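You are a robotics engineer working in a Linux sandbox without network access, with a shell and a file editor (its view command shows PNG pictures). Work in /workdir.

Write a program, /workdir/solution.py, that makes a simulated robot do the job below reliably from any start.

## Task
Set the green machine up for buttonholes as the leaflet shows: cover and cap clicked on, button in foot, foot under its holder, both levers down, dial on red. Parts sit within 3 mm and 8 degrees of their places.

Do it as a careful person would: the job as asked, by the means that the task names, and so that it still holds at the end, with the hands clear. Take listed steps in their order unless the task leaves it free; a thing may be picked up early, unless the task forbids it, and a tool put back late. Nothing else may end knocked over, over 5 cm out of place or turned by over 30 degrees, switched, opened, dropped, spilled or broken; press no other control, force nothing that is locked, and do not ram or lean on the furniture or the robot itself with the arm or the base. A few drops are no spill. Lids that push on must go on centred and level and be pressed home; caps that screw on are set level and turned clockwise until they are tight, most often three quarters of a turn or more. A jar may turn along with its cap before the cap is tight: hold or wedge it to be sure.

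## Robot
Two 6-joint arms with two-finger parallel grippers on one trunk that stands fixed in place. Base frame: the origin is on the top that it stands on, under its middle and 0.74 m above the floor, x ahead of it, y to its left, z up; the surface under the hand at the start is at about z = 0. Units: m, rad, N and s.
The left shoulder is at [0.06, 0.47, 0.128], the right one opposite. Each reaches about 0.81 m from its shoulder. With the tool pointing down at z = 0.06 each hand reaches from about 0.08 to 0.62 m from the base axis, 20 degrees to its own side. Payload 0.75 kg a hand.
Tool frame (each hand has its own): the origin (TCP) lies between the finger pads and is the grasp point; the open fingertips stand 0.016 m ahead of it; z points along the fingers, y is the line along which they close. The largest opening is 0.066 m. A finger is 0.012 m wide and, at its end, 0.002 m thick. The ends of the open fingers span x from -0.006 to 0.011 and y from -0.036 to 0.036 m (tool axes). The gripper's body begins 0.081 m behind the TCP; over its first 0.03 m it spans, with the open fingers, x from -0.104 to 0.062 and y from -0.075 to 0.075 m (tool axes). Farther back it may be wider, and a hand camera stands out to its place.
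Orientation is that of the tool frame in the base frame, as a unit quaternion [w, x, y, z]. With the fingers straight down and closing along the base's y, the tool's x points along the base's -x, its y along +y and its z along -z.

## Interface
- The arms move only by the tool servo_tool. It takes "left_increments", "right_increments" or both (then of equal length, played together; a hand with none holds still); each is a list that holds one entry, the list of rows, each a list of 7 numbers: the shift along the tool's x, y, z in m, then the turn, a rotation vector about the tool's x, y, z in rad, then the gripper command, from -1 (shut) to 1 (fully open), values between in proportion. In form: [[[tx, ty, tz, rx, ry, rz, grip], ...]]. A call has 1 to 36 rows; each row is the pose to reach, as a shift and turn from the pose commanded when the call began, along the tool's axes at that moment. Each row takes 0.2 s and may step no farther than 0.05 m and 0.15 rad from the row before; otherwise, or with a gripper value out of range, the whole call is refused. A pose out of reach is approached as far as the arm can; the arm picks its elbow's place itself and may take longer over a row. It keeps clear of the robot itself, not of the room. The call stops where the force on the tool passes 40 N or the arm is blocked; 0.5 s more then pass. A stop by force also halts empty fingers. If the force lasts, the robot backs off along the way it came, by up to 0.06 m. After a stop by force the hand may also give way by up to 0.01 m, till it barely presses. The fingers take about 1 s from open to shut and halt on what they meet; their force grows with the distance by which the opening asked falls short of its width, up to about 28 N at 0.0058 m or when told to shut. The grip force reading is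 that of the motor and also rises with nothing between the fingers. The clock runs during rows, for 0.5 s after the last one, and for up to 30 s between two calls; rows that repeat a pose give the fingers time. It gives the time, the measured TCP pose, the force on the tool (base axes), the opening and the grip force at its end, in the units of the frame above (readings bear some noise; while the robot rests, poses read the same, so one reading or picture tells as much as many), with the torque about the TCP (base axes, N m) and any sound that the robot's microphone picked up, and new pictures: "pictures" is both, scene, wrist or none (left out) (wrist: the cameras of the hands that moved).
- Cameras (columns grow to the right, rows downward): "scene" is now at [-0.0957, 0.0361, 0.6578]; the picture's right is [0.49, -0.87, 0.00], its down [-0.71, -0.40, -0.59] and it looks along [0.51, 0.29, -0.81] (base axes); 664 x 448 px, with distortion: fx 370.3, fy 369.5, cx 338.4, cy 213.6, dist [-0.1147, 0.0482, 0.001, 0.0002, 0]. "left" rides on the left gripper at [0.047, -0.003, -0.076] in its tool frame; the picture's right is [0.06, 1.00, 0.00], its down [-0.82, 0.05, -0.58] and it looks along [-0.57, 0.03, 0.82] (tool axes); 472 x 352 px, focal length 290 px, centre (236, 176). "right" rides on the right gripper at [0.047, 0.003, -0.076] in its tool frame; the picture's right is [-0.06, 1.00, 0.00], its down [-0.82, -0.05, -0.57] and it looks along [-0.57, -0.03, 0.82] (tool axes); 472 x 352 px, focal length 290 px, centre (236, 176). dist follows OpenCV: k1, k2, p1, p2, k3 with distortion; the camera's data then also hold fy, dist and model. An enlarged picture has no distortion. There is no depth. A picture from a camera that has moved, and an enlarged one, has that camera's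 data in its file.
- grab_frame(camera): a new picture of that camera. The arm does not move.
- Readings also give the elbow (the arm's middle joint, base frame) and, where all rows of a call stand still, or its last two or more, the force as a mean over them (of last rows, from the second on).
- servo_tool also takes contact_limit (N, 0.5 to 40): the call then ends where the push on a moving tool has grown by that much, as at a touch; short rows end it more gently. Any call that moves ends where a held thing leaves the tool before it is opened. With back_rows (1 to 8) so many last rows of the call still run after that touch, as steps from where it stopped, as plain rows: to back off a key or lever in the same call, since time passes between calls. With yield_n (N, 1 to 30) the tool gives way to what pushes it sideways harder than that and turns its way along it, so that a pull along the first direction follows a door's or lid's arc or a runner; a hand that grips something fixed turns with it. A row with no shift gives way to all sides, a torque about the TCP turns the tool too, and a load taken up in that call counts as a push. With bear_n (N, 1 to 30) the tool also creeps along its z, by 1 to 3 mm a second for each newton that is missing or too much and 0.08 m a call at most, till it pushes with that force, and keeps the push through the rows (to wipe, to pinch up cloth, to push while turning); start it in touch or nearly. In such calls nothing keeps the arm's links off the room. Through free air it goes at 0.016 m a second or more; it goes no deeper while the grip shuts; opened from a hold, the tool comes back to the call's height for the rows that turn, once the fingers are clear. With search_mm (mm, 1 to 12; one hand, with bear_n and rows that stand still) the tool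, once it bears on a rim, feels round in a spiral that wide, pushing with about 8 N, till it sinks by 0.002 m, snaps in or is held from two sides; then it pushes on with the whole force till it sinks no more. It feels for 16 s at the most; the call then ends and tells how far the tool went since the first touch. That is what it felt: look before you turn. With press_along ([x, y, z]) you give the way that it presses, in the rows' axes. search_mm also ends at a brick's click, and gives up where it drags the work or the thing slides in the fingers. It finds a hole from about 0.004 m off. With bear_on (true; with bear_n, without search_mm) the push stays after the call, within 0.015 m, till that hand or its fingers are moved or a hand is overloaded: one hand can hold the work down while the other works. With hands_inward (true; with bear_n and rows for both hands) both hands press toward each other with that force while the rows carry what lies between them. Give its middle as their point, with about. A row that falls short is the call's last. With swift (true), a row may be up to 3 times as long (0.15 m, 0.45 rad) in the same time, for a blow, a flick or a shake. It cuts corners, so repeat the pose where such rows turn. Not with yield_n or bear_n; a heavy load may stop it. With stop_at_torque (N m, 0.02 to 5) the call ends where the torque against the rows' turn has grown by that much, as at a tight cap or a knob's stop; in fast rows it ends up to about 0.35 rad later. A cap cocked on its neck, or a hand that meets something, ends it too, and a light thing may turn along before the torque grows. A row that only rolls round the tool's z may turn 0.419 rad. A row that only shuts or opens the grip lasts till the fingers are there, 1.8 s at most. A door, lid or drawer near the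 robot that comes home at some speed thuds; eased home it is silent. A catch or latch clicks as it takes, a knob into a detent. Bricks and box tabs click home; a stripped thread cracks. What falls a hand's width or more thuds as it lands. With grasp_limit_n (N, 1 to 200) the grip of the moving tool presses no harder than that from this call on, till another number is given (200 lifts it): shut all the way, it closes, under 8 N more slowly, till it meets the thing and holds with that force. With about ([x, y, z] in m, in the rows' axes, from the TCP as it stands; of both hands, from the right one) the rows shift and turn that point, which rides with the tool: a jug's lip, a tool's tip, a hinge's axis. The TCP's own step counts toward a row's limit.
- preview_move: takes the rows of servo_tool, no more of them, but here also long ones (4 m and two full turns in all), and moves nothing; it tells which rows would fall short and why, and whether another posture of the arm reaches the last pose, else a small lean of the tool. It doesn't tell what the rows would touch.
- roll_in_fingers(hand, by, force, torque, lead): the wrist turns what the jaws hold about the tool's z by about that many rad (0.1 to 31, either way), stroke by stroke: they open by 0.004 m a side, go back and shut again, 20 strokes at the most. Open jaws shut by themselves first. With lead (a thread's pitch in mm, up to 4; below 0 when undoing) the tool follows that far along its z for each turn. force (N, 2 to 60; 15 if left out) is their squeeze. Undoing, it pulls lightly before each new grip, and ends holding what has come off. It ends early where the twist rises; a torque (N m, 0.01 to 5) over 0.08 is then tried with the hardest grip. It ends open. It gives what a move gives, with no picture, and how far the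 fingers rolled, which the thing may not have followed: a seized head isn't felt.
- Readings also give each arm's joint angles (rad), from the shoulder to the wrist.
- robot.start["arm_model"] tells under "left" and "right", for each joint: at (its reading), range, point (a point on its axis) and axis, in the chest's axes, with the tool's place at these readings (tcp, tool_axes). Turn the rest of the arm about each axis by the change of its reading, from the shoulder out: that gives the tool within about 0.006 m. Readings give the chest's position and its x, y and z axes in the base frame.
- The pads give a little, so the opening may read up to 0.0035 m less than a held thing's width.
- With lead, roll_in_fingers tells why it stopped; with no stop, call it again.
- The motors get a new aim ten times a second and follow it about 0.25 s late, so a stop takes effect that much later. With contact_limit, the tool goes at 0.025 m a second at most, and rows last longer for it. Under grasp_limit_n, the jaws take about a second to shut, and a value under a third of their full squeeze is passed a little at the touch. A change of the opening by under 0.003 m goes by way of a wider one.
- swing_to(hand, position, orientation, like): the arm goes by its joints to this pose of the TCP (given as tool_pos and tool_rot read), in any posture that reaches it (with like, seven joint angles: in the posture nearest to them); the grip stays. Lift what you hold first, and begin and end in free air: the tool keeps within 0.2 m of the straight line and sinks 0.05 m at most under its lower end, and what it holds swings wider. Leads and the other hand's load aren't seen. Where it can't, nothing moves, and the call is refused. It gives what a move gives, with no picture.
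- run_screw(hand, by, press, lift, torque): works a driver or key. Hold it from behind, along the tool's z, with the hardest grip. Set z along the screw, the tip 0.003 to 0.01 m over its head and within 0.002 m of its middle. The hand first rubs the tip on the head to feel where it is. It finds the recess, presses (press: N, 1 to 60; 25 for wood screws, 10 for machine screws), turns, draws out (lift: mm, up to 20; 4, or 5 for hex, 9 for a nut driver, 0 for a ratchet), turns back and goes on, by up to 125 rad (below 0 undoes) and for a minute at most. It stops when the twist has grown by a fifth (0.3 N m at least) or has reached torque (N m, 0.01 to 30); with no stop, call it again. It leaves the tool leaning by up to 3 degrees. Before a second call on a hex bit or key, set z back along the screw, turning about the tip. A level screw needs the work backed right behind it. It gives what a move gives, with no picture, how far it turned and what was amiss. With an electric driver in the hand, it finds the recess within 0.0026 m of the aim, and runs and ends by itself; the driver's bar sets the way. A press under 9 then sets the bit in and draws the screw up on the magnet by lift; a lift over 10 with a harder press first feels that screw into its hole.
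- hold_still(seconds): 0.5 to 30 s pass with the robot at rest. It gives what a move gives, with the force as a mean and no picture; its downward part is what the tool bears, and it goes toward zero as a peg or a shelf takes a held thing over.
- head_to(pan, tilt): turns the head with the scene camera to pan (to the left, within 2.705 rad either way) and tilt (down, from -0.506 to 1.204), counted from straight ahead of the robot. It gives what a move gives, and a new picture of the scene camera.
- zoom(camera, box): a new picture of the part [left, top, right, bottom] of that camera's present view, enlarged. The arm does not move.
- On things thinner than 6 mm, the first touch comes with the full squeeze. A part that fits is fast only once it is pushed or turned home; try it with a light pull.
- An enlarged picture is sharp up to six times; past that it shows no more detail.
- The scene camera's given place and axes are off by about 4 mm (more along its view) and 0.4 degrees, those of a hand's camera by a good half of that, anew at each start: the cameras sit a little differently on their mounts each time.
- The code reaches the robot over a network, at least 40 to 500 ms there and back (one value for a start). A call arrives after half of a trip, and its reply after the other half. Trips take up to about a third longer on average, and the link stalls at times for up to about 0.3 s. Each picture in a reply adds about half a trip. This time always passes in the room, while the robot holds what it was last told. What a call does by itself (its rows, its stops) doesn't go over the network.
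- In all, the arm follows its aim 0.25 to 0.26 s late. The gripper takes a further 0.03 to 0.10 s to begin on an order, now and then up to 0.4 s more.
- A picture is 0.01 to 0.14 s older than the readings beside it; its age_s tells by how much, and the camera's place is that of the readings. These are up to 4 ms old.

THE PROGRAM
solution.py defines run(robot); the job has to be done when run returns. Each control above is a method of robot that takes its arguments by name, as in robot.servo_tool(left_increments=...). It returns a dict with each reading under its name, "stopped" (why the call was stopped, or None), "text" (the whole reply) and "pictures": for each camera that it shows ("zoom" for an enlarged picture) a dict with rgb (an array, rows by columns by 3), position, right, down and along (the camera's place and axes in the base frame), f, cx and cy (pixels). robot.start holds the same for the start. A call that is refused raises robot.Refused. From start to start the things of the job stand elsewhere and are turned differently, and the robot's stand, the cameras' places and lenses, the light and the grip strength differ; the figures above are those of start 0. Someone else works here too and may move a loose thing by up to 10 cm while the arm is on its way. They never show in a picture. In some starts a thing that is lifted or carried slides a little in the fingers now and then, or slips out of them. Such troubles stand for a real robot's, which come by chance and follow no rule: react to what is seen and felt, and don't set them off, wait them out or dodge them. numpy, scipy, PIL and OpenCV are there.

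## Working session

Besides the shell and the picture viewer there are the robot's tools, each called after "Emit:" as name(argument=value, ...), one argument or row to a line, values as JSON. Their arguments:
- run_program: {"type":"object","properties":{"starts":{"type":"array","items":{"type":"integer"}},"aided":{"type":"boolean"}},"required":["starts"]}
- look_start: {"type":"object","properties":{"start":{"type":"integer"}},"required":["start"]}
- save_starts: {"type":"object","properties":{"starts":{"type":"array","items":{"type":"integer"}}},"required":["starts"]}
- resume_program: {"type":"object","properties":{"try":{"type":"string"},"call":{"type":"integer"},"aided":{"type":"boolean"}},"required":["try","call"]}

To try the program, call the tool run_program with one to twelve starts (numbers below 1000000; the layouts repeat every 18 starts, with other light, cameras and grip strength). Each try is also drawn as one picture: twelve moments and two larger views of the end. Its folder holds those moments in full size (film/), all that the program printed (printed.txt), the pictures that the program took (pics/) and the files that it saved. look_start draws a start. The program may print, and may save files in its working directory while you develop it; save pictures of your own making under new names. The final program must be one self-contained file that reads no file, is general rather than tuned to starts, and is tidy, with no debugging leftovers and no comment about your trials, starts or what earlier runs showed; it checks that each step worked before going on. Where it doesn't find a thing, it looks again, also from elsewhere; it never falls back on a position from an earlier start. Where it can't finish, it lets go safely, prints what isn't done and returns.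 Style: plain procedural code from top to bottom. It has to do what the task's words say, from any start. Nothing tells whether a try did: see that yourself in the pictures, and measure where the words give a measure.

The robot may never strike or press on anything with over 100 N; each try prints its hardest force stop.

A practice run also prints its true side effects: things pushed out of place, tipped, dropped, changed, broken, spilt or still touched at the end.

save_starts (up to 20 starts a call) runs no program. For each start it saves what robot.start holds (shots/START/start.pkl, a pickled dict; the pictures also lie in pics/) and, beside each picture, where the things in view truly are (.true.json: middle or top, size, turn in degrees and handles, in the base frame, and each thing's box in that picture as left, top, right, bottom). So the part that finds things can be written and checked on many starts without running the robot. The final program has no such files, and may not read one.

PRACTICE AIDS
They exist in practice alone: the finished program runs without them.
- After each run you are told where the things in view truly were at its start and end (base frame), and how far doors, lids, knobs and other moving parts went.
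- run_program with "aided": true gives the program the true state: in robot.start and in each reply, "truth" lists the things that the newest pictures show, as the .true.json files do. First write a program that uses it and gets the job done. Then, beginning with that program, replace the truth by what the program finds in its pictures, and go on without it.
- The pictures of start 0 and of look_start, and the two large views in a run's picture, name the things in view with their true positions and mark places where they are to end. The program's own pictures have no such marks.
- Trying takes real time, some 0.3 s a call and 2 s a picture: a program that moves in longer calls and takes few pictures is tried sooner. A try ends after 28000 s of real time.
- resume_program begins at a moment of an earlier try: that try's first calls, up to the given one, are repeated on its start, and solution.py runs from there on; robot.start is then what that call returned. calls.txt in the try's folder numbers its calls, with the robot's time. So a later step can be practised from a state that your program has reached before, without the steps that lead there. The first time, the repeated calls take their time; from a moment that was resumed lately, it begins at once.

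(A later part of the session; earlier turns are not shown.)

Emit:
run_program(
  starts=[28,32,33,7,25,30,31,36,37,40,41,47],
  aided=true,
)

```text
start 28: the program ran to its end; ended at 726 s after 362 calls; force stops 0; side effects: none; picture: runs/034_start28/film.png
truly, at the start (base frame, m): black bobbin basket middle [0.305, 0.224, 0.007], turned -138.0 degrees; plastic bobbin middle [0.25, 0.334, 0.006], turned 72.0 degrees; yellow buttonhole cam middle [0.204, 0.469, 0.008], turned 76.0 degrees; long spool spindle middle [0.353, 0.486, 0.045], turned 71.0 degrees; red felt washer middle [0.46, 0.355, 0.016], turned -75.0 degrees; silk reel middle [0.422, 0.495, 0.027], turned 53.0 degrees; grey sliding foot middle [0.259, 0.066, 0.005], turned -44.0 degrees; coat button middle [0.476, 0.295, 0.017], turned -75.0 degrees; smoked well cover middle [0.1, 0.188, 0.006], turned -8.0 degrees; reel cap middle [0.33, 0.303, 0.008], turned 81.0 degrees; green pattern dial middle [0.335, -0.112, 0.156], turned to -60.0 degrees (shut -60.0, open 60.0); small parts rest middle [0.46, 0.355, 0.01], turned -75.0 degrees; spare machine foot holder middle [0.403, 0.082, 0.114], slid to 0.0 (shut 0.0, open 0.009)
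truly, at the end (base frame, m): yellow buttonhole cam middle [0.399, -0.014, 0.245], turned -91.0 degrees; long spool spindle middle [0.401, -0.109, 0.269], turned -122.0 degrees; red felt washer middle [0.19, -0.036, 0.002], turned -76.0 degrees; silk reel middle [0.422, 0.495, 0.027], turned 53.0 degrees; grey sliding foot middle [0.259, 0.066, 0.005], turned -44.0 degrees; coat button middle [0.476, 0.295, 0.017], turned -75.0 degrees; smoked well cover middle [0.354, 0.081, 0.075], turned -90.0 degrees; reel cap middle [0.33, 0.303, 0.008], turned 81.0 degrees; small parts rest middle [0.46, 0.355, 0.01], turned -75.0 degrees; green pattern dial middle [0.335, -0.112, 0.156], turned to -60.0 degrees (shut -60.0, open 60.0)
truly, parts that move: green pattern dial turns from -60 (shut) to 60 (open) degrees: -60 at the start, -60 to -60 on the way, -60 at the end; spare machine foot holder slides from 0 (shut) to 9 (open) mm: 0 at the start, 0 to 0 on the way, 0 at the end; red trip lever slides from 0 (shut) to 36 (open) mm: 0 at the start, 0 to 0 on the way, 0 at the end; cream lifter lever turns from 0 (shut) to 55 (open) degrees: 0 at the start, 0 to 0 on the way, 0 at the end
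felt: the felt is not where it was
felt: the felt is not where it was
felt: no room to take the felt
felt: no room to take the felt
felt: no room to take the felt
felt: no room to take the felt
felt: no room to take the felt
Stopped: the step with the felt kept failing. Not done: felt, reel, cap, foot, lifter, button, trip, dial.

start 32: the program ran to its end; ended at 1228 s after 654 calls; force stops 0; side effects: none; picture: runs/034_start32/film.png
truly, at the start (base frame, m): black bobbin basket middle [0.229, 0.181, 0.007], turned 141.0 degrees; plastic bobbin middle [0.062, 0.262, 0.006], turned 52.0 degrees; yellow buttonhole cam middle [0.22, 0.333, 0.008], turned -65.0 degrees; long spool spindle middle [0.289, 0.226, 0.045], turned 24.0 degrees; red felt washer middle [0.414, 0.344, 0.016], turned -89.0 degrees; silk reel middle [0.251, 0.454, 0.027], turned 180.0 degrees; grey sliding foot middle [0.366, 0.161, 0.005], turned 90.0 degrees; coat button middle [0.415, 0.282, 0.017], turned -89.0 degrees; smoked well cover middle [0.121, 0.101, 0.006], turned 78.0 degrees; reel cap middle [0.033, 0.349, 0.008], turned -40.0 degrees; green pattern dial middle [0.285, -0.162, 0.156], turned to -60.0 degrees (shut -60.0, open 60.0); red trip lever middle [0.383, 0.057, 0.132], slid to 0.0 (shut 0.0, open 0.036); buttonhole leaflet middle [0.556, 0.297, 0.133], turned -89.0 degrees; small parts rest middle [0.414, 0.344, 0.01], turned -89.0 degrees; spare machine foot holder middle [0.353, 0.032, 0.114], slid to 0.0 (shut 0.0, open 0.009); cream lifter lever middle [0.326, -0.038, 0.153], turned to 0.0 degrees (shut 0.0, open 55.0)
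truly, at the end (base frame, m): yellow buttonhole cam middle [0.349, -0.064, 0.245], turned -90.0 degrees; long spool spindle middle [0.351, -0.158, 0.269], turned -178.0 degrees; red felt washer middle [0.352, -0.158, 0.248], turned 17.0 degrees; silk reel middle [0.352, -0.159, 0.277], turned 30.0 degrees; grey sliding foot middle [0.377, 0.033, 0.077], turned -90.0 degrees; coat button middle [0.426, 0.03, 0.078], turned 140.0 degrees; smoked well cover middle [0.304, 0.031, 0.075], turned -90.0 degrees; reel cap middle [0.351, -0.158, 0.312], turned -49.0 degrees; green pattern dial middle [0.285, -0.162, 0.156], turned to 60.0 degrees (shut -60.0, open 60.0); small parts rest middle [0.414, 0.344, 0.01], turned -89.0 degrees; buttonhole leaflet middle [0.556, 0.297, 0.133], turned -89.0 degrees
truly, parts that move: green pattern dial turns from -60 (shut) to 60 (open) degrees: -60 at the start, -60 to 60 on the way, 60 at the end; red trip lever slides from 0 (shut) to 36 (open) mm: 0 at the start, 0 to 36 on the way, 36 at the end; spare machine foot holder slides from 0 (shut) to 9 (open) mm: 0 at the start, 0 to 9 on the way, 9 at the end; cream lifter lever turns from 0 (shut) to 55 (open) degrees: 0 at the start, 0 to 55 on the way, 55 at the end

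start 33: the program ran to its end; ended at 1079 s after 582 calls; force stops 0; side effects: none; picture: runs/034_start33/film.png
truly, at the start (base frame, m): black bobbin basket middle [0.078, 0.281, 0.007], turned -56.0 degrees; plastic bobbin middle [0.175, 0.271, 0.006], turned -153.0 degrees; yellow buttonhole cam middle [0.371, 0.464, 0.008], turned -40.0 degrees; red felt washer middle [0.382, 0.299, 0.016], turned -73.0 degrees; silk reel middle [0.065, 0.344, 0.027], turned 111.0 degrees; grey sliding foot middle [0.247, 0.21, 0.005], turned -93.0 degrees; coat button middle [0.399, 0.24, 0.017], turned -73.0 degrees; smoked well cover middle [0.267, 0.456, 0.006], turned -67.0 degrees; reel cap middle [0.161, 0.092, 0.008], turned -25.0 degrees; green pattern dial middle [0.285, -0.162, 0.156], turned to -60.0 degrees (shut -60.0, open 60.0); small parts rest middle [0.382, 0.299, 0.01], turned -73.0 degrees; red trip lever middle [0.383, 0.057, 0.132], slid to 0.0 (shut 0.0, open 0.036); buttonhole leaflet middle [0.583, 0.304, 0.133], turned -90.0 degrees
truly, at the end (base frame, m): yellow buttonhole cam middle [0.349, -0.064, 0.245], turned -89.0 degrees; long spool spindle middle [0.351, -0.159, 0.269], turned -43.0 degrees; silk reel middle [0.352, -0.159, 0.277], turned -40.0 degrees; grey sliding foot middle [0.376, 0.034, 0.077], turned -90.0 degrees; coat button middle [0.426, 0.032, 0.077], turned 139.0 degrees; smoked well cover middle [0.304, 0.031, 0.076], turned -90.0 degrees; reel cap middle [0.351, -0.159, 0.312], turned -53.0 degrees; green pattern dial middle [0.285, -0.162, 0.156], turned to 60.0 degrees (shut -60.0, open 60.0); small parts rest middle [0.382, 0.299, 0.01], turned -73.0 degrees; buttonhole leaflet middle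 [0.583, 0.304, 0.133], turned -90.0 degrees
truly, parts that move: green pattern dial turns from -60 (shut) to 60 (open) degrees: -60 at the start, -60 to 60 on the way, 60 at the end; red trip lever slides from 0 (shut) to 36 (open) mm: 0 at the start, 0 to 36 on the way, 36 at the end; spare machine foot holder slides from 0 (shut) to 9 (open) mm: 0 at the start, 0 to 8.9 on the way, 8.9 at the end; cream lifter lever turns from 0 (shut) to 55 (open) degrees: 0 at the start, 0 to 55 on the way, 54.3 at the end

start 7: the program ran to its end; ended at 1246 s after 651 calls; force stops 0; side effects: none; picture: runs/034_start7/film.png
truly, at the start (base frame, m): black bobbin basket middle [0.254, 0.312, 0.007], turned -179.0 degrees; plastic bobbin middle [0.306, 0.263, 0.006], turned -78.0 degrees; yellow buttonhole cam middle [0.383, 0.157, 0.008], turned 98.0 degrees; long spool spindle middle [0.426, 0.471, 0.045], turned -62.0 degrees; red felt washer middle [0.382, 0.317, 0.016], turned -90.0 degrees; silk reel middle [0.153, 0.047, 0.027], turned -66.0 degrees; grey sliding foot middle [0.231, 0.144, 0.005], turned 27.0 degrees; coat button middle [0.382, 0.254, 0.017], turned -90.0 degrees; smoked well cover middle [0.153, 0.3, 0.006], turned 78.0 degrees; reel cap middle [0.438, 0.246, 0.008], turned -98.0 degrees; green pattern dial middle [0.285, -0.162, 0.156], turned to -60.0 degrees (shut -60.0, open 60.0); small parts rest middle [0.382, 0.317, 0.01], turned -90.0 degrees; red trip lever middle [0.383, 0.057, 0.132], slid to 0.0 (shut 0.0, open 0.036); buttonhole leaflet middle [0.576, 0.294, 0.133], turned -91.0 degrees
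truly, at the end (base frame, m): yellow buttonhole cam middle [0.349, -0.065, 0.245], turned -88.0 degrees; long spool spindle middle [0.351, -0.158, 0.269], turned 117.0 degrees; silk reel middle [0.351, -0.159, 0.277], turned -117.0 degrees; grey sliding foot middle [0.376, 0.033, 0.077], turned -90.0 degrees; coat button middle [0.426, 0.031, 0.078], turned 139.0 degrees; smoked well cover middle [0.304, 0.031, 0.075], turned -90.0 degrees; reel cap middle [0.351, -0.158, 0.312], turned 22.0 degrees; green pattern dial middle [0.285, -0.162, 0.156], turned to 60.0 degrees (shut -60.0, open 60.0); small parts rest middle [0.382, 0.316, 0.01], turned -90.0 degrees; buttonhole leaflet middle [0.576, 0.294, 0.133], turned -91.0 degrees
truly, parts that move: green pattern dial turns from -60 (shut) to 60 (open) degrees: -60 at the start, -60 to 60 on the way, 60 at the end; red trip lever slides from 0 (shut) to 36 (open) mm: 0 at the start, 0 to 36 on the way, 36 at the end; spare machine foot holder slides from 0 (shut) to 9 (open) mm: 0 at the start, 0 to 9 on the way, 9 at the end; cream lifter lever turns from 0 (shut) to 55 (open) degrees: 0 at the start, 0 to 55 on the way, 55 at the end
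the cover does not sit right and is put on anew

start 25: the program ran to its end; ended at 1162 s after 590 calls; force stops 0; side effects: none; picture: runs/034_start25/film.png
truly, at the start (base frame, m): black bobbin basket middle [0.254, 0.312, 0.007], turned -179.0 degrees; plastic bobbin middle [0.306, 0.263, 0.006], turned -78.0 degrees; yellow buttonhole cam middle [0.383, 0.157, 0.008], turned 98.0 degrees; long spool spindle middle [0.426, 0.471, 0.045], turned -62.0 degrees; red felt washer middle [0.382, 0.317, 0.016], turned -90.0 degrees; silk reel middle [0.153, 0.047, 0.027], turned -66.0 degrees; grey sliding foot middle [0.231, 0.144, 0.005], turned 27.0 degrees; coat button middle [0.382, 0.254, 0.017], turned -90.0 degrees; smoked well cover middle [0.153, 0.3, 0.006], turned 78.0 degrees; reel cap middle [0.438, 0.246, 0.008], turned -98.0 degrees; green pattern dial middle [0.285, -0.162, 0.156], turned to -60.0 degrees (shut -60.0, open 60.0); red trip lever middle [0.383, 0.057, 0.132], slid to 0.0 (shut 0.0, open 0.036); small parts rest middle [0.382, 0.317, 0.01], turned -90.0 degrees; buttonhole leaflet middle [0.576, 0.294, 0.133], turned -91.0 degrees; cream lifter lever middle [0.326, -0.038, 0.153], turned to 0.0 degrees (shut 0.0, open 55.0)
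truly, at the end (base frame, m): yellow buttonhole cam middle [0.349, -0.065, 0.245], turned -90.0 degrees; long spool spindle middle [0.351, -0.158, 0.269], turned 76.0 degrees; red felt washer middle [0.351, -0.159, 0.248], turned 106.0 degrees; silk reel middle [0.351, -0.159, 0.277], turned -126.0 degrees; grey sliding foot middle [0.377, 0.034, 0.077], turned -90.0 degrees; coat button middle [0.426, 0.031, 0.077], turned 138.0 degrees; smoked well cover middle [0.304, 0.031, 0.076], turned -90.0 degrees; reel cap middle [0.351, -0.158, 0.312], turned 10.0 degrees; green pattern dial middle [0.285, -0.162, 0.156], turned to 60.0 degrees (shut -60.0, open 60.0); small parts rest middle [0.382, 0.317, 0.01], turned -90.0 degrees; buttonhole leaflet middle [0.576, 0.294, 0.133], turned -91.0 degrees
truly, parts that move: green pattern dial turns from -60 (shut) to 60 (open) degrees: -60 at the start, -60 to 60 on the way, 60 at the end; red trip lever slides from 0 (shut) to 36 (open) mm: 0 at the start, 0 to 36 on the way, 36 at the end; cream lifter lever turns from 0 (shut) to 55 (open) degrees: 0 at the start, 0 to 55 on the way, 54.4 at the end; spare machine foot holder slides from 0 (shut) to 9 (open) mm: 0 at the start, 0 to 9 on the way, 8.9 at the end

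start 30: the program ran to its end; ended at 1336 s after 680 calls; force stops 0; side effects: none; picture: runs/034_start30/film.png
truly, at the start (base frame, m): black bobbin basket middle [0.41, 0.481, 0.007], turned 64.0 degrees; plastic bobbin middle [0.224, 0.252, 0.006], turned -32.0 degrees; yellow buttonhole cam middle [0.214, 0.422, 0.008], turned -78.0 degrees; long spool spindle middle [0.139, 0.201, 0.047], turned -45.0 degrees; red felt washer middle [0.382, 0.296, 0.016], turned -86.0 degrees; silk reel middle [0.442, 0.288, 0.027], turned 84.0 degrees; grey sliding foot middle [0.196, 0.314, 0.005], turned 83.0 degrees; coat button middle [0.386, 0.234, 0.017], turned -86.0 degrees; smoked well cover middle [0.133, 0.195, 0.006], turned -54.0 degrees; reel cap middle [0.216, 0.126, 0.008], turned 101.0 degrees; green pattern dial middle [0.285, -0.162, 0.156], turned to -60.0 degrees (shut -60.0, open 60.0); red trip lever middle [0.383, 0.057, 0.132], slid to 0.0 (shut 0.0, open 0.036); small parts rest middle [0.382, 0.296, 0.01], turned -86.0 degrees; spare machine foot holder middle [0.353, 0.032, 0.114], slid to 0.0 (shut 0.0, open 0.009); buttonhole leaflet middle [0.571, 0.312, 0.133], turned -90.0 degrees; cream lifter lever middle [0.326, -0.038, 0.153], turned to 0.0 degrees (shut 0.0, open 55.0)
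truly, at the end (base frame, m): yellow buttonhole cam middle [0.349, -0.065, 0.245], turned -94.0 degrees; long spool spindle middle [0.351, -0.158, 0.269], turned 94.0 degrees; red felt washer middle [0.352, -0.159, 0.248], turned 130.0 degrees; silk reel middle [0.352, -0.159, 0.277], turned -66.0 degrees; grey sliding foot middle [0.377, 0.033, 0.077], turned -91.0 degrees; coat button middle [0.426, 0.029, 0.078], turned 141.0 degrees; smoked well cover middle [0.304, 0.032, 0.075], turned -90.0 degrees; reel cap middle [0.351, -0.158, 0.312], turned 121.0 degrees; green pattern dial middle [0.285, -0.162, 0.156], turned to 60.0 degrees (shut -60.0, open 60.0); small parts rest middle [0.382, 0.296, 0.01], turned -86.0 degrees; buttonhole leaflet middle [0.571, 0.312, 0.133], turned -90.0 degrees
truly, parts that move: green pattern dial turns from -60 (shut) to 60 (open) degrees: -60 at the start, -60 to 60 on the way, 60 at the end; red trip lever slides from 0 (shut) to 36 (open) mm: 0 at the start, 0 to 36 on the way, 36 at the end; spare machine foot holder slides from 0 (shut) to 9 (open) mm: 0 at the start, 0 to 9 on the way, 9 at the end; cream lifter lever turns from 0 (shut) to 55 (open) degrees: 0 at the start, 0 to 55 on the way, 55 at the end

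start 31: the program ran to its end; ended at 1268 s after 676 calls; force stops 0; side effects: none; picture: runs/034_start31/film.png
truly, at the start (base frame, m): black bobbin basket middle [0.173, 0.315, 0.007], turned 40.0 degrees; plastic bobbin middle [0.284, 0.388, 0.006], turned 81.0 degrees; yellow buttonhole cam middle [0.044, 0.322, 0.008], turned 32.0 degrees; long spool spindle middle [0.335, 0.472, 0.045], turned -157.0 degrees; red felt washer middle [0.373, 0.333, 0.016], turned -80.0 degrees; silk reel middle [0.237, 0.321, 0.027], turned 94.0 degrees; grey sliding foot middle [0.203, 0.114, 0.005], turned 91.0 degrees; coat button middle [0.384, 0.272, 0.017], turned -80.0 degrees; smoked well cover middle [0.363, 0.161, 0.006], turned 11.0 degrees; reel cap middle [0.185, 0.211, 0.008], turned -101.0 degrees; green pattern dial middle [0.285, -0.162, 0.156], turned to -60.0 degrees (shut -60.0, open 60.0); red trip lever middle [0.383, 0.057, 0.132], slid to 0.0 (shut 0.0, open 0.036); small parts rest middle [0.373, 0.333, 0.01], turned -80.0 degrees; spare machine foot holder middle [0.353, 0.032, 0.114], slid to 0.0 (shut 0.0, open 0.009); buttonhole leaflet middle [0.554, 0.278, 0.133], turned -90.0 degrees; cream lifter lever middle [0.326, -0.038, 0.153], turned to 0.0 degrees (shut 0.0, open 55.0)
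truly, at the end (base frame, m): yellow buttonhole cam middle [0.349, -0.065, 0.245], turned -87.0 degrees; long spool spindle middle [0.351, -0.158, 0.269], turned 46.0 degrees; red felt washer middle [0.352, -0.158, 0.248], turned 129.0 degrees; silk reel middle [0.351, -0.159, 0.277], turned -71.0 degrees; grey sliding foot middle [0.376, 0.034, 0.077], turned -90.0 degrees; coat button middle [0.425, 0.032, 0.078], turned 154.0 degrees; smoked well cover middle [0.304, 0.032, 0.075], turned -90.0 degrees; reel cap middle [0.351, -0.158, 0.312], turned -131.0 degrees; green pattern dial middle [0.285, -0.162, 0.156], turned to 60.0 degrees (shut -60.0, open 60.0); small parts rest middle [0.373, 0.333, 0.01], turned -80.0 degrees; buttonhole leaflet middle [0.554, 0.278, 0.133], turned -90.0 degrees
truly, parts that move: green pattern dial turns from -60 (shut) to 60 (open) degrees: -60 at the start, -60 to 60 on the way, 60 at the end; red trip lever slides from 0 (shut) to 36 (open) mm: 0 at the start, 0 to 36 on the way, 36 at the end; spare machine foot holder slides from 0 (shut) to 9 (open) mm: 0 at the start, 0 to 9 on the way, 9 at the end; cream lifter lever turns from 0 (shut) to 55 (open) degrees: 0 at the start, 0 to 55 on the way, 55 at the end
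bobbin: the bobbin is not where it was

start 36: the program ran to its end; ended at 1218 s after 620 calls; force stops 0; side effects: none; picture: runs/034_start36/film.png
truly, at the start (base frame, m): black bobbin basket middle [0.07, 0.141, 0.007], turned -141.0 degrees; plastic bobbin middle [0.296, 0.265, 0.006], turned 155.0 degrees; yellow buttonhole cam middle [0.256, 0.112, 0.008], turned -82.0 degrees; long spool spindle middle [0.238, 0.234, 0.045], turned 180.0 degrees; red felt washer middle [0.363, 0.36, 0.016], turned -81.0 degrees; silk reel middle [0.35, 0.494, 0.027], turned 57.0 degrees; grey sliding foot middle [0.218, 0.332, 0.005], turned 21.0 degrees; coat button middle [0.373, 0.299, 0.017], turned -81.0 degrees; smoked well cover middle [0.366, 0.203, 0.006], turned 17.0 degrees; reel cap middle [0.171, 0.206, 0.008], turned 29.0 degrees; green pattern dial middle [0.285, -0.162, 0.156], turned to -60.0 degrees (shut -60.0, open 60.0); red trip lever middle [0.383, 0.057, 0.132], slid to 0.0 (shut 0.0, open 0.036); small parts rest middle [0.363, 0.36, 0.01], turned -81.0 degrees; spare machine foot holder middle [0.353, 0.032, 0.114], slid to 0.0 (shut 0.0, open 0.009); buttonhole leaflet middle [0.577, 0.299, 0.133], turned -91.0 degrees; cream lifter lever middle [0.326, -0.038, 0.153], turned to 0.0 degrees (shut 0.0, open 55.0)
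truly, at the end (base frame, m): yellow buttonhole cam middle [0.349, -0.064, 0.245], turned -90.0 degrees; long spool spindle middle [0.351, -0.158, 0.269], turned 14.0 degrees; red felt washer middle [0.35, -0.159, 0.248], turned 129.0 degrees; silk reel middle [0.35, -0.159, 0.277], turned -109.0 degrees; grey sliding foot middle [0.376, 0.033, 0.077], turned -91.0 degrees; coat button middle [0.426, 0.031, 0.078], turned 120.0 degrees; smoked well cover middle [0.304, 0.032, 0.075], turned -90.0 degrees; reel cap middle [0.351, -0.158, 0.312], turned -30.0 degrees; green pattern dial middle [0.285, -0.162, 0.156], turned to 60.0 degrees (shut -60.0, open 60.0); small parts rest middle [0.363, 0.36, 0.01], turned -81.0 degrees; buttonhole leaflet middle [0.577, 0.299, 0.133], turned -91.0 degrees
truly, parts that move: green pattern dial turns from -60 (shut) to 60 (open) degrees: -60 at the start, -60 to 60 on the way, 60 at the end; red trip lever slides from 0 (shut) to 36 (open) mm: 0 at the start, 0 to 36 on the way, 36 at the end; spare machine foot holder slides from 0 (shut) to 9 (open) mm: 0 at the start, 0 to 9 on the way, 9 at the end; cream lifter lever turns from 0 (shut) to 55 (open) degrees: 0 at the start, 0 to 55 on the way, 55 at the end

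start 37: the program ran to its end; ended at 1230 s after 647 calls; force stops 0; side effects: none; picture: runs/034_start37/film.png
truly, at the start (base frame, m): black bobbin basket middle [0.193, 0.361, 0.007], turned 178.0 degrees; plastic bobbin middle [0.31, 0.367, 0.006], turned -82.0 degrees; yellow buttonhole cam middle [0.302, 0.254, 0.008], turned 43.0 degrees; long spool spindle middle [0.18, 0.309, 0.045], turned -79.0 degrees; red felt washer middle [0.41, 0.329, 0.016], turned -81.0 degrees; silk reel middle [0.373, 0.181, 0.027], turned 33.0 degrees; grey sliding foot middle [0.155, 0.071, 0.005], turned 171.0 degrees; coat button middle [0.419, 0.268, 0.017], turned -81.0 degrees; smoked well cover middle [0.258, 0.126, 0.006], turned -71.0 degrees; reel cap middle [0.122, 0.206, 0.008], turned -179.0 degrees; green pattern dial middle [0.285, -0.162, 0.156], turned to -60.0 degrees (shut -60.0, open 60.0); small parts rest middle [0.41, 0.329, 0.01], turned -81.0 degrees; red trip lever middle [0.383, 0.057, 0.132], slid to 0.0 (shut 0.0, open 0.036); buttonhole leaflet middle [0.559, 0.307, 0.133], turned -91.0 degrees; spare machine foot holder middle [0.353, 0.032, 0.114], slid to 0.0 (shut 0.0, open 0.009)
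truly, at the end (base frame, m): yellow buttonhole cam middle [0.349, -0.064, 0.245], turned -90.0 degrees; long spool spindle middle [0.351, -0.158, 0.269], turned 131.0 degrees; silk reel middle [0.351, -0.159, 0.277], turned -142.0 degrees; grey sliding foot middle [0.376, 0.034, 0.077], turned -90.0 degrees; coat button middle [0.426, 0.032, 0.078], turned 142.0 degrees; smoked well cover middle [0.304, 0.032, 0.075], turned -90.0 degrees; reel cap middle [0.351, -0.158, 0.312], turned 130.0 degrees; green pattern dial middle [0.285, -0.162, 0.156], turned to 60.0 degrees (shut -60.0, open 60.0); small parts rest middle [0.41, 0.329, 0.01], turned -81.0 degrees; buttonhole leaflet middle [0.559, 0.307, 0.133], turned -91.0 degrees
truly, parts that move: green pattern dial turns from -60 (shut) to 60 (open) degrees: -60 at the start, -60 to 60 on the way, 60 at the end; red trip lever slides from 0 (shut) to 36 (open) mm: 0 at the start, 0 to 36 on the way, 36 at the end; spare machine foot holder slides from 0 (shut) to 9 (open) mm: 0 at the start, 0 to 9 on the way, 9 at the end; cream lifter lever turns from 0 (shut) to 55 (open) degrees: 0 at the start, 0 to 55 on the way, 55 at the end
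cam: the cam lies askew in the fingers

start 40: the program ran to its end; ended at 1484 s after 749 calls; force stops 0; side effects: none; picture: runs/034_start40/film.png
truly, at the start (base frame, m): black bobbin basket middle [0.351, 0.389, 0.007], turned 94.0 degrees; plastic bobbin middle [0.208, 0.095, 0.006], turned 12.0 degrees; yellow buttonhole cam middle [0.421, 0.472, 0.008], turned -145.0 degrees; long spool spindle middle [0.201, 0.527, 0.045], turned 4.0 degrees; red felt washer middle [0.448, 0.299, 0.016], turned -100.0 degrees; silk reel middle [0.338, 0.496, 0.027], turned -87.0 degrees; grey sliding foot middle [0.301, 0.239, 0.005], turned 29.0 degrees; coat button middle [0.437, 0.238, 0.017], turned -100.0 degrees; smoked well cover middle [0.08, 0.176, 0.006], turned 14.0 degrees; reel cap middle [0.162, 0.249, 0.008], turned -55.0 degrees; red trip lever middle [0.433, 0.107, 0.132], slid to 0.0 (shut 0.0, open 0.036); spare machine foot holder middle [0.403, 0.082, 0.114], slid to 0.0 (shut 0.0, open 0.009); cream lifter lever middle [0.376, 0.012, 0.153], turned to 0.0 degrees (shut 0.0, open 55.0); green pattern dial middle [0.335, -0.112, 0.156], turned to -60.0 degrees (shut -60.0, open 60.0); small parts rest middle [0.448, 0.299, 0.01], turned -100.0 degrees; buttonhole leaflet middle [0.621, 0.362, 0.133], turned -90.0 degrees
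truly, at the end (base frame, m): yellow buttonhole cam middle [0.399, -0.014, 0.245], turned -90.0 degrees; long spool spindle middle [0.401, -0.109, 0.269], turned 135.0 degrees; red felt washer middle [0.4, -0.109, 0.248], turned 40.0 degrees; silk reel middle [0.4, -0.109, 0.277], turned 55.0 degrees; grey sliding foot middle [0.426, 0.083, 0.077], turned -91.0 degrees; coat button middle [0.476, 0.08, 0.078], turned 146.0 degrees; smoked well cover middle [0.354, 0.082, 0.075], turned -90.0 degrees; reel cap middle [0.401, -0.109, 0.312], turned 82.0 degrees; green pattern dial middle [0.335, -0.112, 0.156], turned to 60.0 degrees (shut -60.0, open 60.0); small parts rest middle [0.448, 0.299, 0.01], turned -100.0 degrees; buttonhole leaflet middle [0.621, 0.362, 0.133], turned -90.0 degrees
truly, parts that move: red trip lever slides from 0 (shut) to 36 (open) mm: 0 at the start, 0 to 36 on the way, 36 at the end; spare machine foot holder slides from 0 (shut) to 9 (open) mm: 0 at the start, 0 to 9 on the way, 9 at the end; cream lifter lever turns from 0 (shut) to 55 (open) degrees: 0 at the start, 0 to 55 on the way, 55 at the end; green pattern dial turns from -60 (shut) to 60 (open) degrees: -60 at the start, -60 to 60 on the way, 60 at the end
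bobbin: the bobbin did not go on
felt: the felt is not where it was

start 41: the program ran to its end; ended at 770 s after 345 calls; force stops 0; side effects: none; picture: runs/034_start41/film.png
truly, at the start (base frame, m): black bobbin basket middle [0.221, 0.449, 0.007], turned 30.0 degrees; plastic bobbin middle [0.396, 0.292, 0.006], turned -3.0 degrees; yellow buttonhole cam middle [0.451, 0.206, 0.008], turned 123.0 degrees; long spool spindle middle [0.156, 0.309, 0.045], turned -55.0 degrees; red felt washer middle [0.396, 0.41, 0.016], turned -99.0 degrees; silk reel middle [0.244, 0.326, 0.027], turned 147.0 degrees; grey sliding foot middle [0.319, 0.23, 0.005], turned 4.0 degrees; coat button middle [0.386, 0.349, 0.017], turned -99.0 degrees; smoked well cover middle [0.092, 0.079, 0.006], turned -34.0 degrees; reel cap middle [0.098, 0.312, 0.008], turned -91.0 degrees; spare machine foot holder middle [0.403, 0.082, 0.114], slid to 0.0 (shut 0.0, open 0.009); green pattern dial middle [0.335, -0.112, 0.156], turned to -60.0 degrees (shut -60.0, open 60.0); small parts rest middle [0.396, 0.41, 0.01], turned -99.0 degrees; cream lifter lever middle [0.376, 0.012, 0.153], turned to 0.0 degrees (shut 0.0, open 55.0); buttonhole leaflet middle [0.609, 0.354, 0.133], turned -89.0 degrees
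truly, at the end (base frame, m): black bobbin basket middle [0.354, 0.078, 0.062], turned -86.0 degrees; plastic bobbin middle [0.354, 0.08, 0.062], turned -130.0 degrees; yellow buttonhole cam middle [0.451, 0.206, 0.008], turned 123.0 degrees; long spool spindle middle [0.156, 0.309, 0.045], turned -55.0 degrees; red felt washer middle [0.396, 0.41, 0.016], turned -99.0 degrees; silk reel middle [0.244, 0.326, 0.027], turned 147.0 degrees; grey sliding foot middle [0.319, 0.23, 0.005], turned 4.0 degrees; coat button middle [0.386, 0.349, 0.017], turned -99.0 degrees; smoked well cover middle [0.092, 0.079, 0.006], turned -34.0 degrees; reel cap middle [0.098, 0.312, 0.008], turned -91.0 degrees; small parts rest middle [0.396, 0.41, 0.01], turned -99.0 degrees; green pattern dial middle [0.335, -0.112, 0.156], turned to -60.0 degrees (shut -60.0, open 60.0); buttonhole leaflet middle [0.609, 0.354, 0.133], turned -89.0 degrees
truly, parts that move: spare machine foot holder slides from 0 (shut) to 9 (open) mm: 0 at the start, 0 to 0 on the way, 0 at the end; green pattern dial turns from -60 (shut) to 60 (open) degrees: -60 at the start, -60 to -60 on the way, -60 at the end; cream lifter lever turns from 0 (shut) to 55 (open) degrees: 0 at the start, 0 to 0 on the way, 0 at the end; red trip lever slides from 0 (shut) to 36 (open) mm: 0 at the start, 0 to 0 on the way, 0 at the end
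the bobbin does not sit right and is put on anew
bobbin: the bobbin is not where it was
the bobbin shows nowhere on the table and is sought on the machine
bobbin: the bobbin is not where it was
the bobbin shows nowhere on the table and is sought on the machine
bobbin: the bobbin is not where it was
the bobbin shows nowhere on the table and is sought on the machine
bobbin: the bobbin is not where it was
the bobbin shows nowhere on the table and is sought on the machine
bobbin: the bobbin is not where it was
the bobbin shows nowhere on the table and is sought on the machine
bobbin: the bobbin is not where it was
the bobbin shows nowhere on the table and is sought on the machine
bobbin: the bobbin is not where it was
Stopped: the step with the bobbin kept failing. Not done: bobbin, cover, cam, spindle, felt, reel, cap, foot, lifter, button, trip, dial.

start 47: the program ran to its end; ended at 1138 s after 607 calls; force stops 0; side effects: none; picture: runs/034_start47/film.png
truly, at the start (base frame, m): black bobbin basket middle [0.199, 0.386, 0.007], turned 137.0 degrees; plastic bobbin middle [0.203, 0.252, 0.006], turned -173.0 degrees; yellow buttonhole cam middle [0.31, 0.392, 0.008], turned -90.0 degrees; long spool spindle middle [0.255, 0.403, 0.045], turned 7.0 degrees; red felt washer middle [0.391, 0.318, 0.016], turned -87.0 degrees; silk reel middle [0.163, 0.323, 0.027], turned 15.0 degrees; grey sliding foot middle [0.231, 0.158, 0.005], turned 104.0 degrees; coat button middle [0.394, 0.256, 0.017], turned -87.0 degrees; smoked well cover middle [0.363, 0.463, 0.006], turned -8.0 degrees; reel cap middle [0.371, 0.176, 0.008], turned -164.0 degrees; green pattern dial middle [0.285, -0.162, 0.156], turned to -60.0 degrees (shut -60.0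, open 60.0); small parts rest middle [0.391, 0.318, 0.01], turned -87.0 degrees; red trip lever middle [0.383, 0.057, 0.132], slid to 0.0 (shut 0.0, open 0.036); buttonhole leaflet middle [0.554, 0.208, 0.133], turned -86.0 degrees; spare machine foot holder middle [0.353, 0.032, 0.114], slid to 0.0 (shut 0.0, open 0.009)
truly, at the end (base frame, m): yellow buttonhole cam middle [0.349, -0.064, 0.245], turned -90.0 degrees; long spool spindle middle [0.351, -0.159, 0.269], turned -154.0 degrees; red felt washer middle [0.352, -0.158, 0.248], turned 124.0 degrees; silk reel middle [0.352, -0.159, 0.277], turned -136.0 degrees; grey sliding foot middle [0.376, 0.034, 0.077], turned -89.0 degrees; coat button middle [0.426, 0.032, 0.078], turned 123.0 degrees; smoked well cover middle [0.304, 0.031, 0.075], turned -90.0 degrees; reel cap middle [0.351, -0.159, 0.312], turned -54.0 degrees; green pattern dial middle [0.285, -0.162, 0.156], turned to 60.0 degrees (shut -60.0, open 60.0); small parts rest middle [0.391, 0.318, 0.01], turned -87.0 degrees
truly, parts that move: green pattern dial turns from -60 (shut) to 60 (open) degrees: -60 at the start, -60 to 60 on the way, 60 at the end; red trip lever slides from 0 (shut) to 36 (open) mm: 0 at the start, 0 to 36 on the way, 36 at the end; spare machine foot holder slides from 0 (shut) to 9 (open) mm: 0 at the start, 0 to 9 on the way, 9 at the end; cream lifter lever turns from 0 (shut) to 55 (open) degrees: 0 at the start, 0 to 55 on the way, 55 at the end
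```

```bash
cd /workdir/runs; awk '/== felt/,/== felt.*attempt 3/' 034_start28/detail.txt | cut -c1-170; echo; awk '/== bobbin/,/== bobbin.*attempt 2/' 034_start41/detail.txt | grep -v "find \[\|0.00 tool" | cut -c1-170 | head -32; grep mount 034_start41/detail.txt 034_start28/detail.txt
```

```text
== felt call 276 attempt 0
  #49 sight felt 0.36 tool [0. 0. 0.] 0.0 at [472.  369.3   0. ] 0 truth [459.4 359.7] z14 yaw15 tilt0
  find [('felt', [460.0, 361.0, 14.0])]
  #49 sight felt 0.73 tool [-0.1 -0.2  1.1] 0.1 at [460.2 361.   14. ] 0 truth [459.4 359.7] z14 yaw15 tilt0
  #50 sight rest 0.59 tool [ 0.2  0.4 -1. ] 0.3 at [458.9 360.6   0. ] 16 truth [459.4 359.7] z0 yaw15 tilt0
  #50 sight felt 0.71 tool [ 0.1 -0.  -0. ] 0.0 at [459.9 361.1  14. ] 0 truth [459.4 359.7] z14 yaw15 tilt0
  #51 sight rest 0.58 tool [-0.1 -0.  -0.1] 0.1 at [458.8 360.5   0. ] 16 truth [459.4 359.7] z0 yaw15 tilt0
  #51 sight felt 0.75 tool [ 0.1  0.1 -0. ] 0.0 at [459.6 360.9  14. ] 0 truth [459.4 359.7] z14 yaw15 tilt0
  #52 feel 0.70 gap 26.9 d [ 0.1 -0.1 -0.2] [-0.  -0.2 -0. ] at [460.1 361.   44.6] yaw-0 tilt1.1 truth [460.4 360.7] z44 yaw14 tilt2
  took felt ('left', False) lean -12
  #53 feel 0.68 gap 26.9 d [-1.8 -0.1  2.3] [-0.2  1.2 -0. ] at [194.7 -26.5  25.4] yaw0 tilt0.4 truth [194.4 -26.3] z30 yaw14 tilt1
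  over [191.5 -31.9   6.5] tilt 0.8
  down [189.6 -32.1   2.2] tilt 0.8
  release [189.6 -32.1   2.2] tilt 0.8
  #54 sight rest 0.00 tool [0. 0. 0.] 0.0 at [458.8 360.5   0. ] 16 truth [459.4 359.7] z0 yaw15 tilt0
  #54 sight felt 0.42 tool [0. 0. 0.] 0.0 at [189.9 -31.7   0. ] 0 truth [189.4 -31.3] z0 yaw14 tilt0
  find [('felt', [190.0, -32.0, 0.0])]
  #54 sight felt 0.42 tool [0. 0. 0.] 0.0 at [189.9 -31.7   0. ] 0 truth [189.4 -31.3] z0 yaw14 tilt0
  find [('felt', [190.0, -32.0, 0.0])]
PRINT felt: the felt is not where it was
== felt call 313 attempt 1
  find [('felt', [183.0, -30.0, 14.0])]
  #55 sight rest 0.15 tool [0. 0. 0.] 0.0 at [182.7 -29.8   0. ] 138 truth [459.4 359.7] z0 yaw15 tilt0
  #55 sight felt 0.39 tool [0. 0. 0.] 0.0 at [182.7 -29.8  14. ] 0 truth [189.4 -31.3] z0 yaw14 tilt0
  find [('felt', [183.0, -30.0, 14.0])]
  #55 sight felt 0.39 tool [0. 0. 0.] 0.0 at [182.7 -29.8  14. ] 0 truth [189.4 -31.3] z0 yaw14 tilt0
  find [('felt', [183.0, -30.0, 14.0])]
PRINT felt: the felt is not where it was
== felt call 321 attempt 2
  #56 sight machine 0.93 tool [ 0.2 -0.9  0.9] 0.3 
  #57 sight machine 0.68 tool [ 1.3 -0.4 -0.2] 0.5 
  #58 sight machine 0.50 tool [0. 0. 0.] 0.0 
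  #59 sight machine 0.78 tool [0.1 0.8 0.5] 0.2 
  #60 sight machine 0.66 tool [-0.8 -0.8  0.7] 0.4 
  find [('felt', [189.0, -31.0, 0.0])]
PRINT felt: no room to take the felt
== felt call 342 attempt 3
== felt call 347 attempt 4
PRINT felt: no room to take the felt
== felt call 352 attempt 5
PRINT felt: no room to take the felt
== felt call 357 attempt 6
PRINT felt: no room to take the felt
PRINT Stopped: the step with the felt kept failing. Not done: felt, reel, cap, foot, lifter, button, trip, dial.

== bobbin call 80 attempt 0
  #17 sight bobbin 0.85 tool [-0.4 -0.4 -1.5] 0.2 at [392.1 291.    0. ] 150 truth [392.6 291.6] z0 yaw87 tilt0
  #18 sight bobbin 0.87 tool [ 0.   0.1 -0.3] 0.0 at [391.9 291.    0. ] -91 truth [392.6 291.6] z0 yaw87 tilt0
  #19 feel 0.86 gap 19.1 d [ 0.4 -0.1  0. ] [-1.1  0.1  1.5] at [391.7 291.3  32.7] yaw-92 tilt0.1 truth [392.6 291.6] z34 yaw87 tilt0
  took bobbin ('left', True) lean -35
  #20 feel 0.76 gap 20.2 d [-1.3  1.2  1.2] [-8.7 -0.4 12.6] at [333.4  80.9  95.5] yaw120 tilt0.7 truth [334.6  82.6] z94 yaw-61 tilt16
  #20 sight machine 0.87 tool [0.8 0.5 1.2] 0.3 
  #21 feel 0.75 gap 20.2 d [-0.  -0.   0.1] [-0.3 -0.   0.4] at [350.8  80.5  71.3] yaw134 tilt0.2 truth [350.6  81.6] z69 yaw-46 tilt15
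  #21 sight machine 0.85 tool [-0.   0.   0.3] 0.1 
  over [ 0.2 -0.8 17.9] tilt 0.2
  down [0.3 1.5 8.9] tilt 1.7
  release [0.3 1.5 8.9] tilt 1.7
  #22 sight machine 0.85 tool [ 0.   0.1 -0.1] 0.1 
  #22 seat bobbin mets [0.85, 0.43, 0.58] [-3.2 -0.6  0.4] [-4.1 -3.1 -1.1] seat [350.4  81.7  57. ] truth [350.6  80.6] z57 yaw-50 tilt31
PRINT the bobbin does not sit right and is put on anew
  #23 sight machine 0.81 tool [-0.   0.   0.2] 0.1 
  #23 seat bobbin mets [0.81, 0.49, 0.57] [-0.4  0.2  0.1] [-0.  -0.1  0.2] seat [353.1  79.8  57.4] truth [350.6  80.6] z57 yaw-50 tilt31
  CLOSE bobbin False [25.6, 27.7, 25.6, 28.1]
  #24 sight machine 0.73 tool [ 0.1 -0.2  1.3] 0.2 
  #24 seat bobbin mets [0.73, 0.5, 0.78] [ 6.2 -2.4  1.4] [0.2 2.7 9.8] seat [353.3  79.4  57.4] truth [349.6  84.6] z58 yaw-32 tilt10
  CLOSE bobbin False [0.0, 27.0, 25.2, 27.4]
  #25 sight machine 0.85 tool [-0.4  0.2 -0.4] 0.1 
  #25 seat bobbin mets [0.85, 0.82, 0.84] [-2.   3.2  0.3] [-0.2 -0.2 -0.2] seat [350.7  85.4  59.4] truth [350.6  79.6] z57 yaw-39 tilt0
  CLOSE bobbin False [0.0, 27.0, 0.0, 27.0]
PRINT bobbin: the bobbin is not where it was
== bobbin call 197 attempt 1
  #27 sight machine 0.80 tool [ 1.   0.2 -1.1] 0.3 
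  #29 sight machine 0.82 tool [-0.2 -0.1 -0.1] 0.4 
PRINT the bobbin shows nowhere on the table and is sought on the machine
  #32 sight machine 0.84 tool [-0.3 -0.4 -0.6] 0.2 
  #32 seat bobbin mets [0.84, 0.5, 0.53] None seat [350.4  81.7  57. ] truth [350.6  79.6] z57 yaw-40 tilt0
PRINT bobbin: the bobbin is not where it was
034_start41/detail.txt:mount left 0.94 [ 0.9 -1.3  3.1]
034_start41/detail.txt:mount right 0.98 [ 0.4  1.8 -1.1]
034_start28/detail.txt:mount left 0.91 [-0.4  3.   6.9]
034_start28/detail.txt:mount right 0.94 [ 0.3  1.1 -7.8]
```

```bash
cd /workdir/runs; grep -B12 -A3 "PRINT" 034_start40/detail.txt | cut -c1-160; echo ----; grep -B5 -A4 "PRINT" 034_start31/detail.txt 034_start37/detail.txt -h | cut -c1-170; echo ---; grep -B6 -A1 "PRINT" 034_start7/detail.txt -h | cut -c1-170
```

```text
  over [ 0.1 -0.9 19.2] tilt 0.3
  down [-1.5 -0.2  9.7] tilt 1.0
  stirred [ 0.1 -0.4  9.8] tilt 0.4
  over [ 0.1 -0.4  9.8] tilt 0.4
  down [-0.  -0.8  9.5] tilt 0.5
  #18 feel 0.83 gap 19.0 d [-0.  -0.   0.1] [-0.1 -0.   0.1] at [354.2  81.2  72.9] yaw119 tilt0.3 truth [355.1  80.6] z72 yaw-1 tilt1
  #18 sight machine 0.83 tool [0.  0.2 0. ] 0.0 
  over [ 0.7 -1.4 13.2] tilt 1.0
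  down [ 0.7 -0.9  9.5] tilt 0.7
  stirred [0.1 0.  9.8] tilt 1.0
  over [0.1 0.  9.8] tilt 1.0
  down [ 0.  -0.2  9.4] tilt 1.3
PRINT bobbin: the bobbin did not go on
== bobbin call 133 attempt 1
  #19 feel 0.83 gap 19.0 d [ 0.1 -0.   0. ] [ 0.1  0.  -0.1] at [354.7  80.8  92.3] yaw119 tilt0.1 truth [355.1  79.6] z92 yaw-2 tilt1
  #20 feel 0.82 gap 19.0 d [-0.1  0.   0.3] [-0. -0.  0.] at [250.1 363.3  29. ] yaw150 tilt0.5 truth [251.1 363.6] z30 yaw30 tilt0
--
  #49 feel 0.72 gap 24.6 d [-0.  0.  0.] [ 0. -0. -0.] at [ 400.9 -108.3  244.3] yaw135 tilt0.3 truth [ 400.1 -109.4] z246 yaw-130 tilt0
  #49 sight machine 0.97 tool [-0.4  0.5  0.8] 0.1 
  over [-1.2 -1.9 16.1] tilt 0.5
  down [0.7 1.  3.5] tilt 0.8
  release [0.8 1.  3.5] tilt 0.8
  #50 sight machine 0.71 tool [ 0.2 -0.3  0.3] 0.2 
  #50 seat spindle mets [0.71, 0.76] [ 0.1 -0.7  0.1] [ 0.3 -0.2  0.1] seat [ 401.5 -108.4  224. ] truth [ 402.1 -108.4] z224 yaw-131 tilt0
== felt call 332 attempt 0
  #51 sight felt 0.48 tool [0. 0. 0.] 0.0 at [460.6 304.6   0. ] 0 truth [449.1 298.6] z14 yaw-10 tilt0
  find [('felt', [461.0, 305.0, 0.0])]
  #51 sight felt 0.48 tool [0. 0. 0.] 0.0 at [460.6 304.6   0. ] 0 truth [449.1 298.6] z14 yaw-10 tilt0
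  find [('felt', [461.0, 305.0, 0.0])]
PRINT felt: the felt is not where it was
== felt call 341 attempt 1
  find [('felt', [461.0, 305.0, 0.0])]
  #52 sight felt 0.50 tool [0. 0. 0.] 0.0 at [460.7 304.7   0. ] 0 truth [449.1 298.6] z14 yaw-10 tilt0
----
== bobbin call 81 attempt 0
  #15 sight bobbin 0.09 tool [0. 0. 0.] 0.0 at [280.7 384.5   0. ] 170 truth [194.4 354.6] z0 yaw154 tilt0
  find [('bobbin', [281.0, 384.0, 0.0])]
  #15 sight bobbin 0.09 tool [0. 0. 0.] 0.0 at [280.7 384.5   0. ] 170 truth [194.4 354.6] z0 yaw154 tilt0
  find [('bobbin', [281.0, 384.0, 0.0])]
PRINT bobbin: the bobbin is not where it was
== bobbin call 90 attempt 1
  find [('bobbin', [197.0, 355.0, 0.0])]
  #16 sight bobbin 0.66 tool [-0.5 -0.6 -0.3] 0.1 at [196.7 356.4   0. ] 91 truth [194.4 354.6] z0 yaw154 tilt0
  #17 sight bobbin 0.73 tool [-0.   0.1 -0.2] 0.0 at [196.5 356.2   0. ] 34 truth [194.4 354.6] z0 yaw154 tilt0
--
  #29 sight cam 0.74 tool [-0.   0.   0.1] 0.0 at [301.  255.5   0. ] 132 truth [299.8 255.7] z0 yaw133 tilt0
  #30 feel 0.74 gap 34.6 d [ 0.4  0.1 -0.3] [ 0.3 -0.2 -0.3] at [300.6 252.9  32.2] yaw132 tilt1.0 truth [299.8 252.7] z31 yaw134 tilt1
  took cam ('left', True) lean -35
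  #31 feel 0.81 gap 34.6 d [1.7 0.  1.6] [ 1.3  5.3 -3.2] at [333.  -11.3 264.7] yaw2 tilt5.0 truth [333.8 -10.3] z261 yaw4 tilt6
  #31 sight machine 0.62 tool [ 0.7  0.4 -0.4] 0.2 
PRINT cam: the cam lies askew in the fingers
== cam call 188 attempt 1
  #32 feel 0.82 gap 34.6 d [ 0. -0.  0.] [ 0.1  0.3 -0.4] at [333.7 -11.  264.3] yaw3 tilt5.3 truth [334.8 -11.3] z262 yaw4 tilt6
  #33 feel 0.63 gap 34.6 d [-0.7 -0.2  0.5] [-0.1 -0.7  0.4] at [250.2 359.3  29.5] yaw-1 tilt0.5 truth [249.8 358.7] z27 yaw1 tilt2
  over [251.7 360.2   5.8] tilt 0.2
---
  #20 sight machine 0.77 tool [-0.8 -0.5 -0.1] 0.1 
  over [ 0.2 -0.8  6.4] tilt 0.3
  down [-0.4 -0.1  1. ] tilt 0.8
  release [-0.4 -0.1  1. ] tilt 0.8
  #21 sight machine 0.75 tool [0.2 0.4 0.1] 0.1 
  #21 seat cover mets [0.75, 0.64] [ 2.5 -0.1  0.5] [-0.1  0.  -0.9] seat [303.7  39.3  69.8] truth [307.9  38.2] z70 yaw-1 tilt4
PRINT the cover does not sit right and is put on anew
  #22 sight machine 0.77 tool [ 0.2  0.2 -0.1] 0.0 
```

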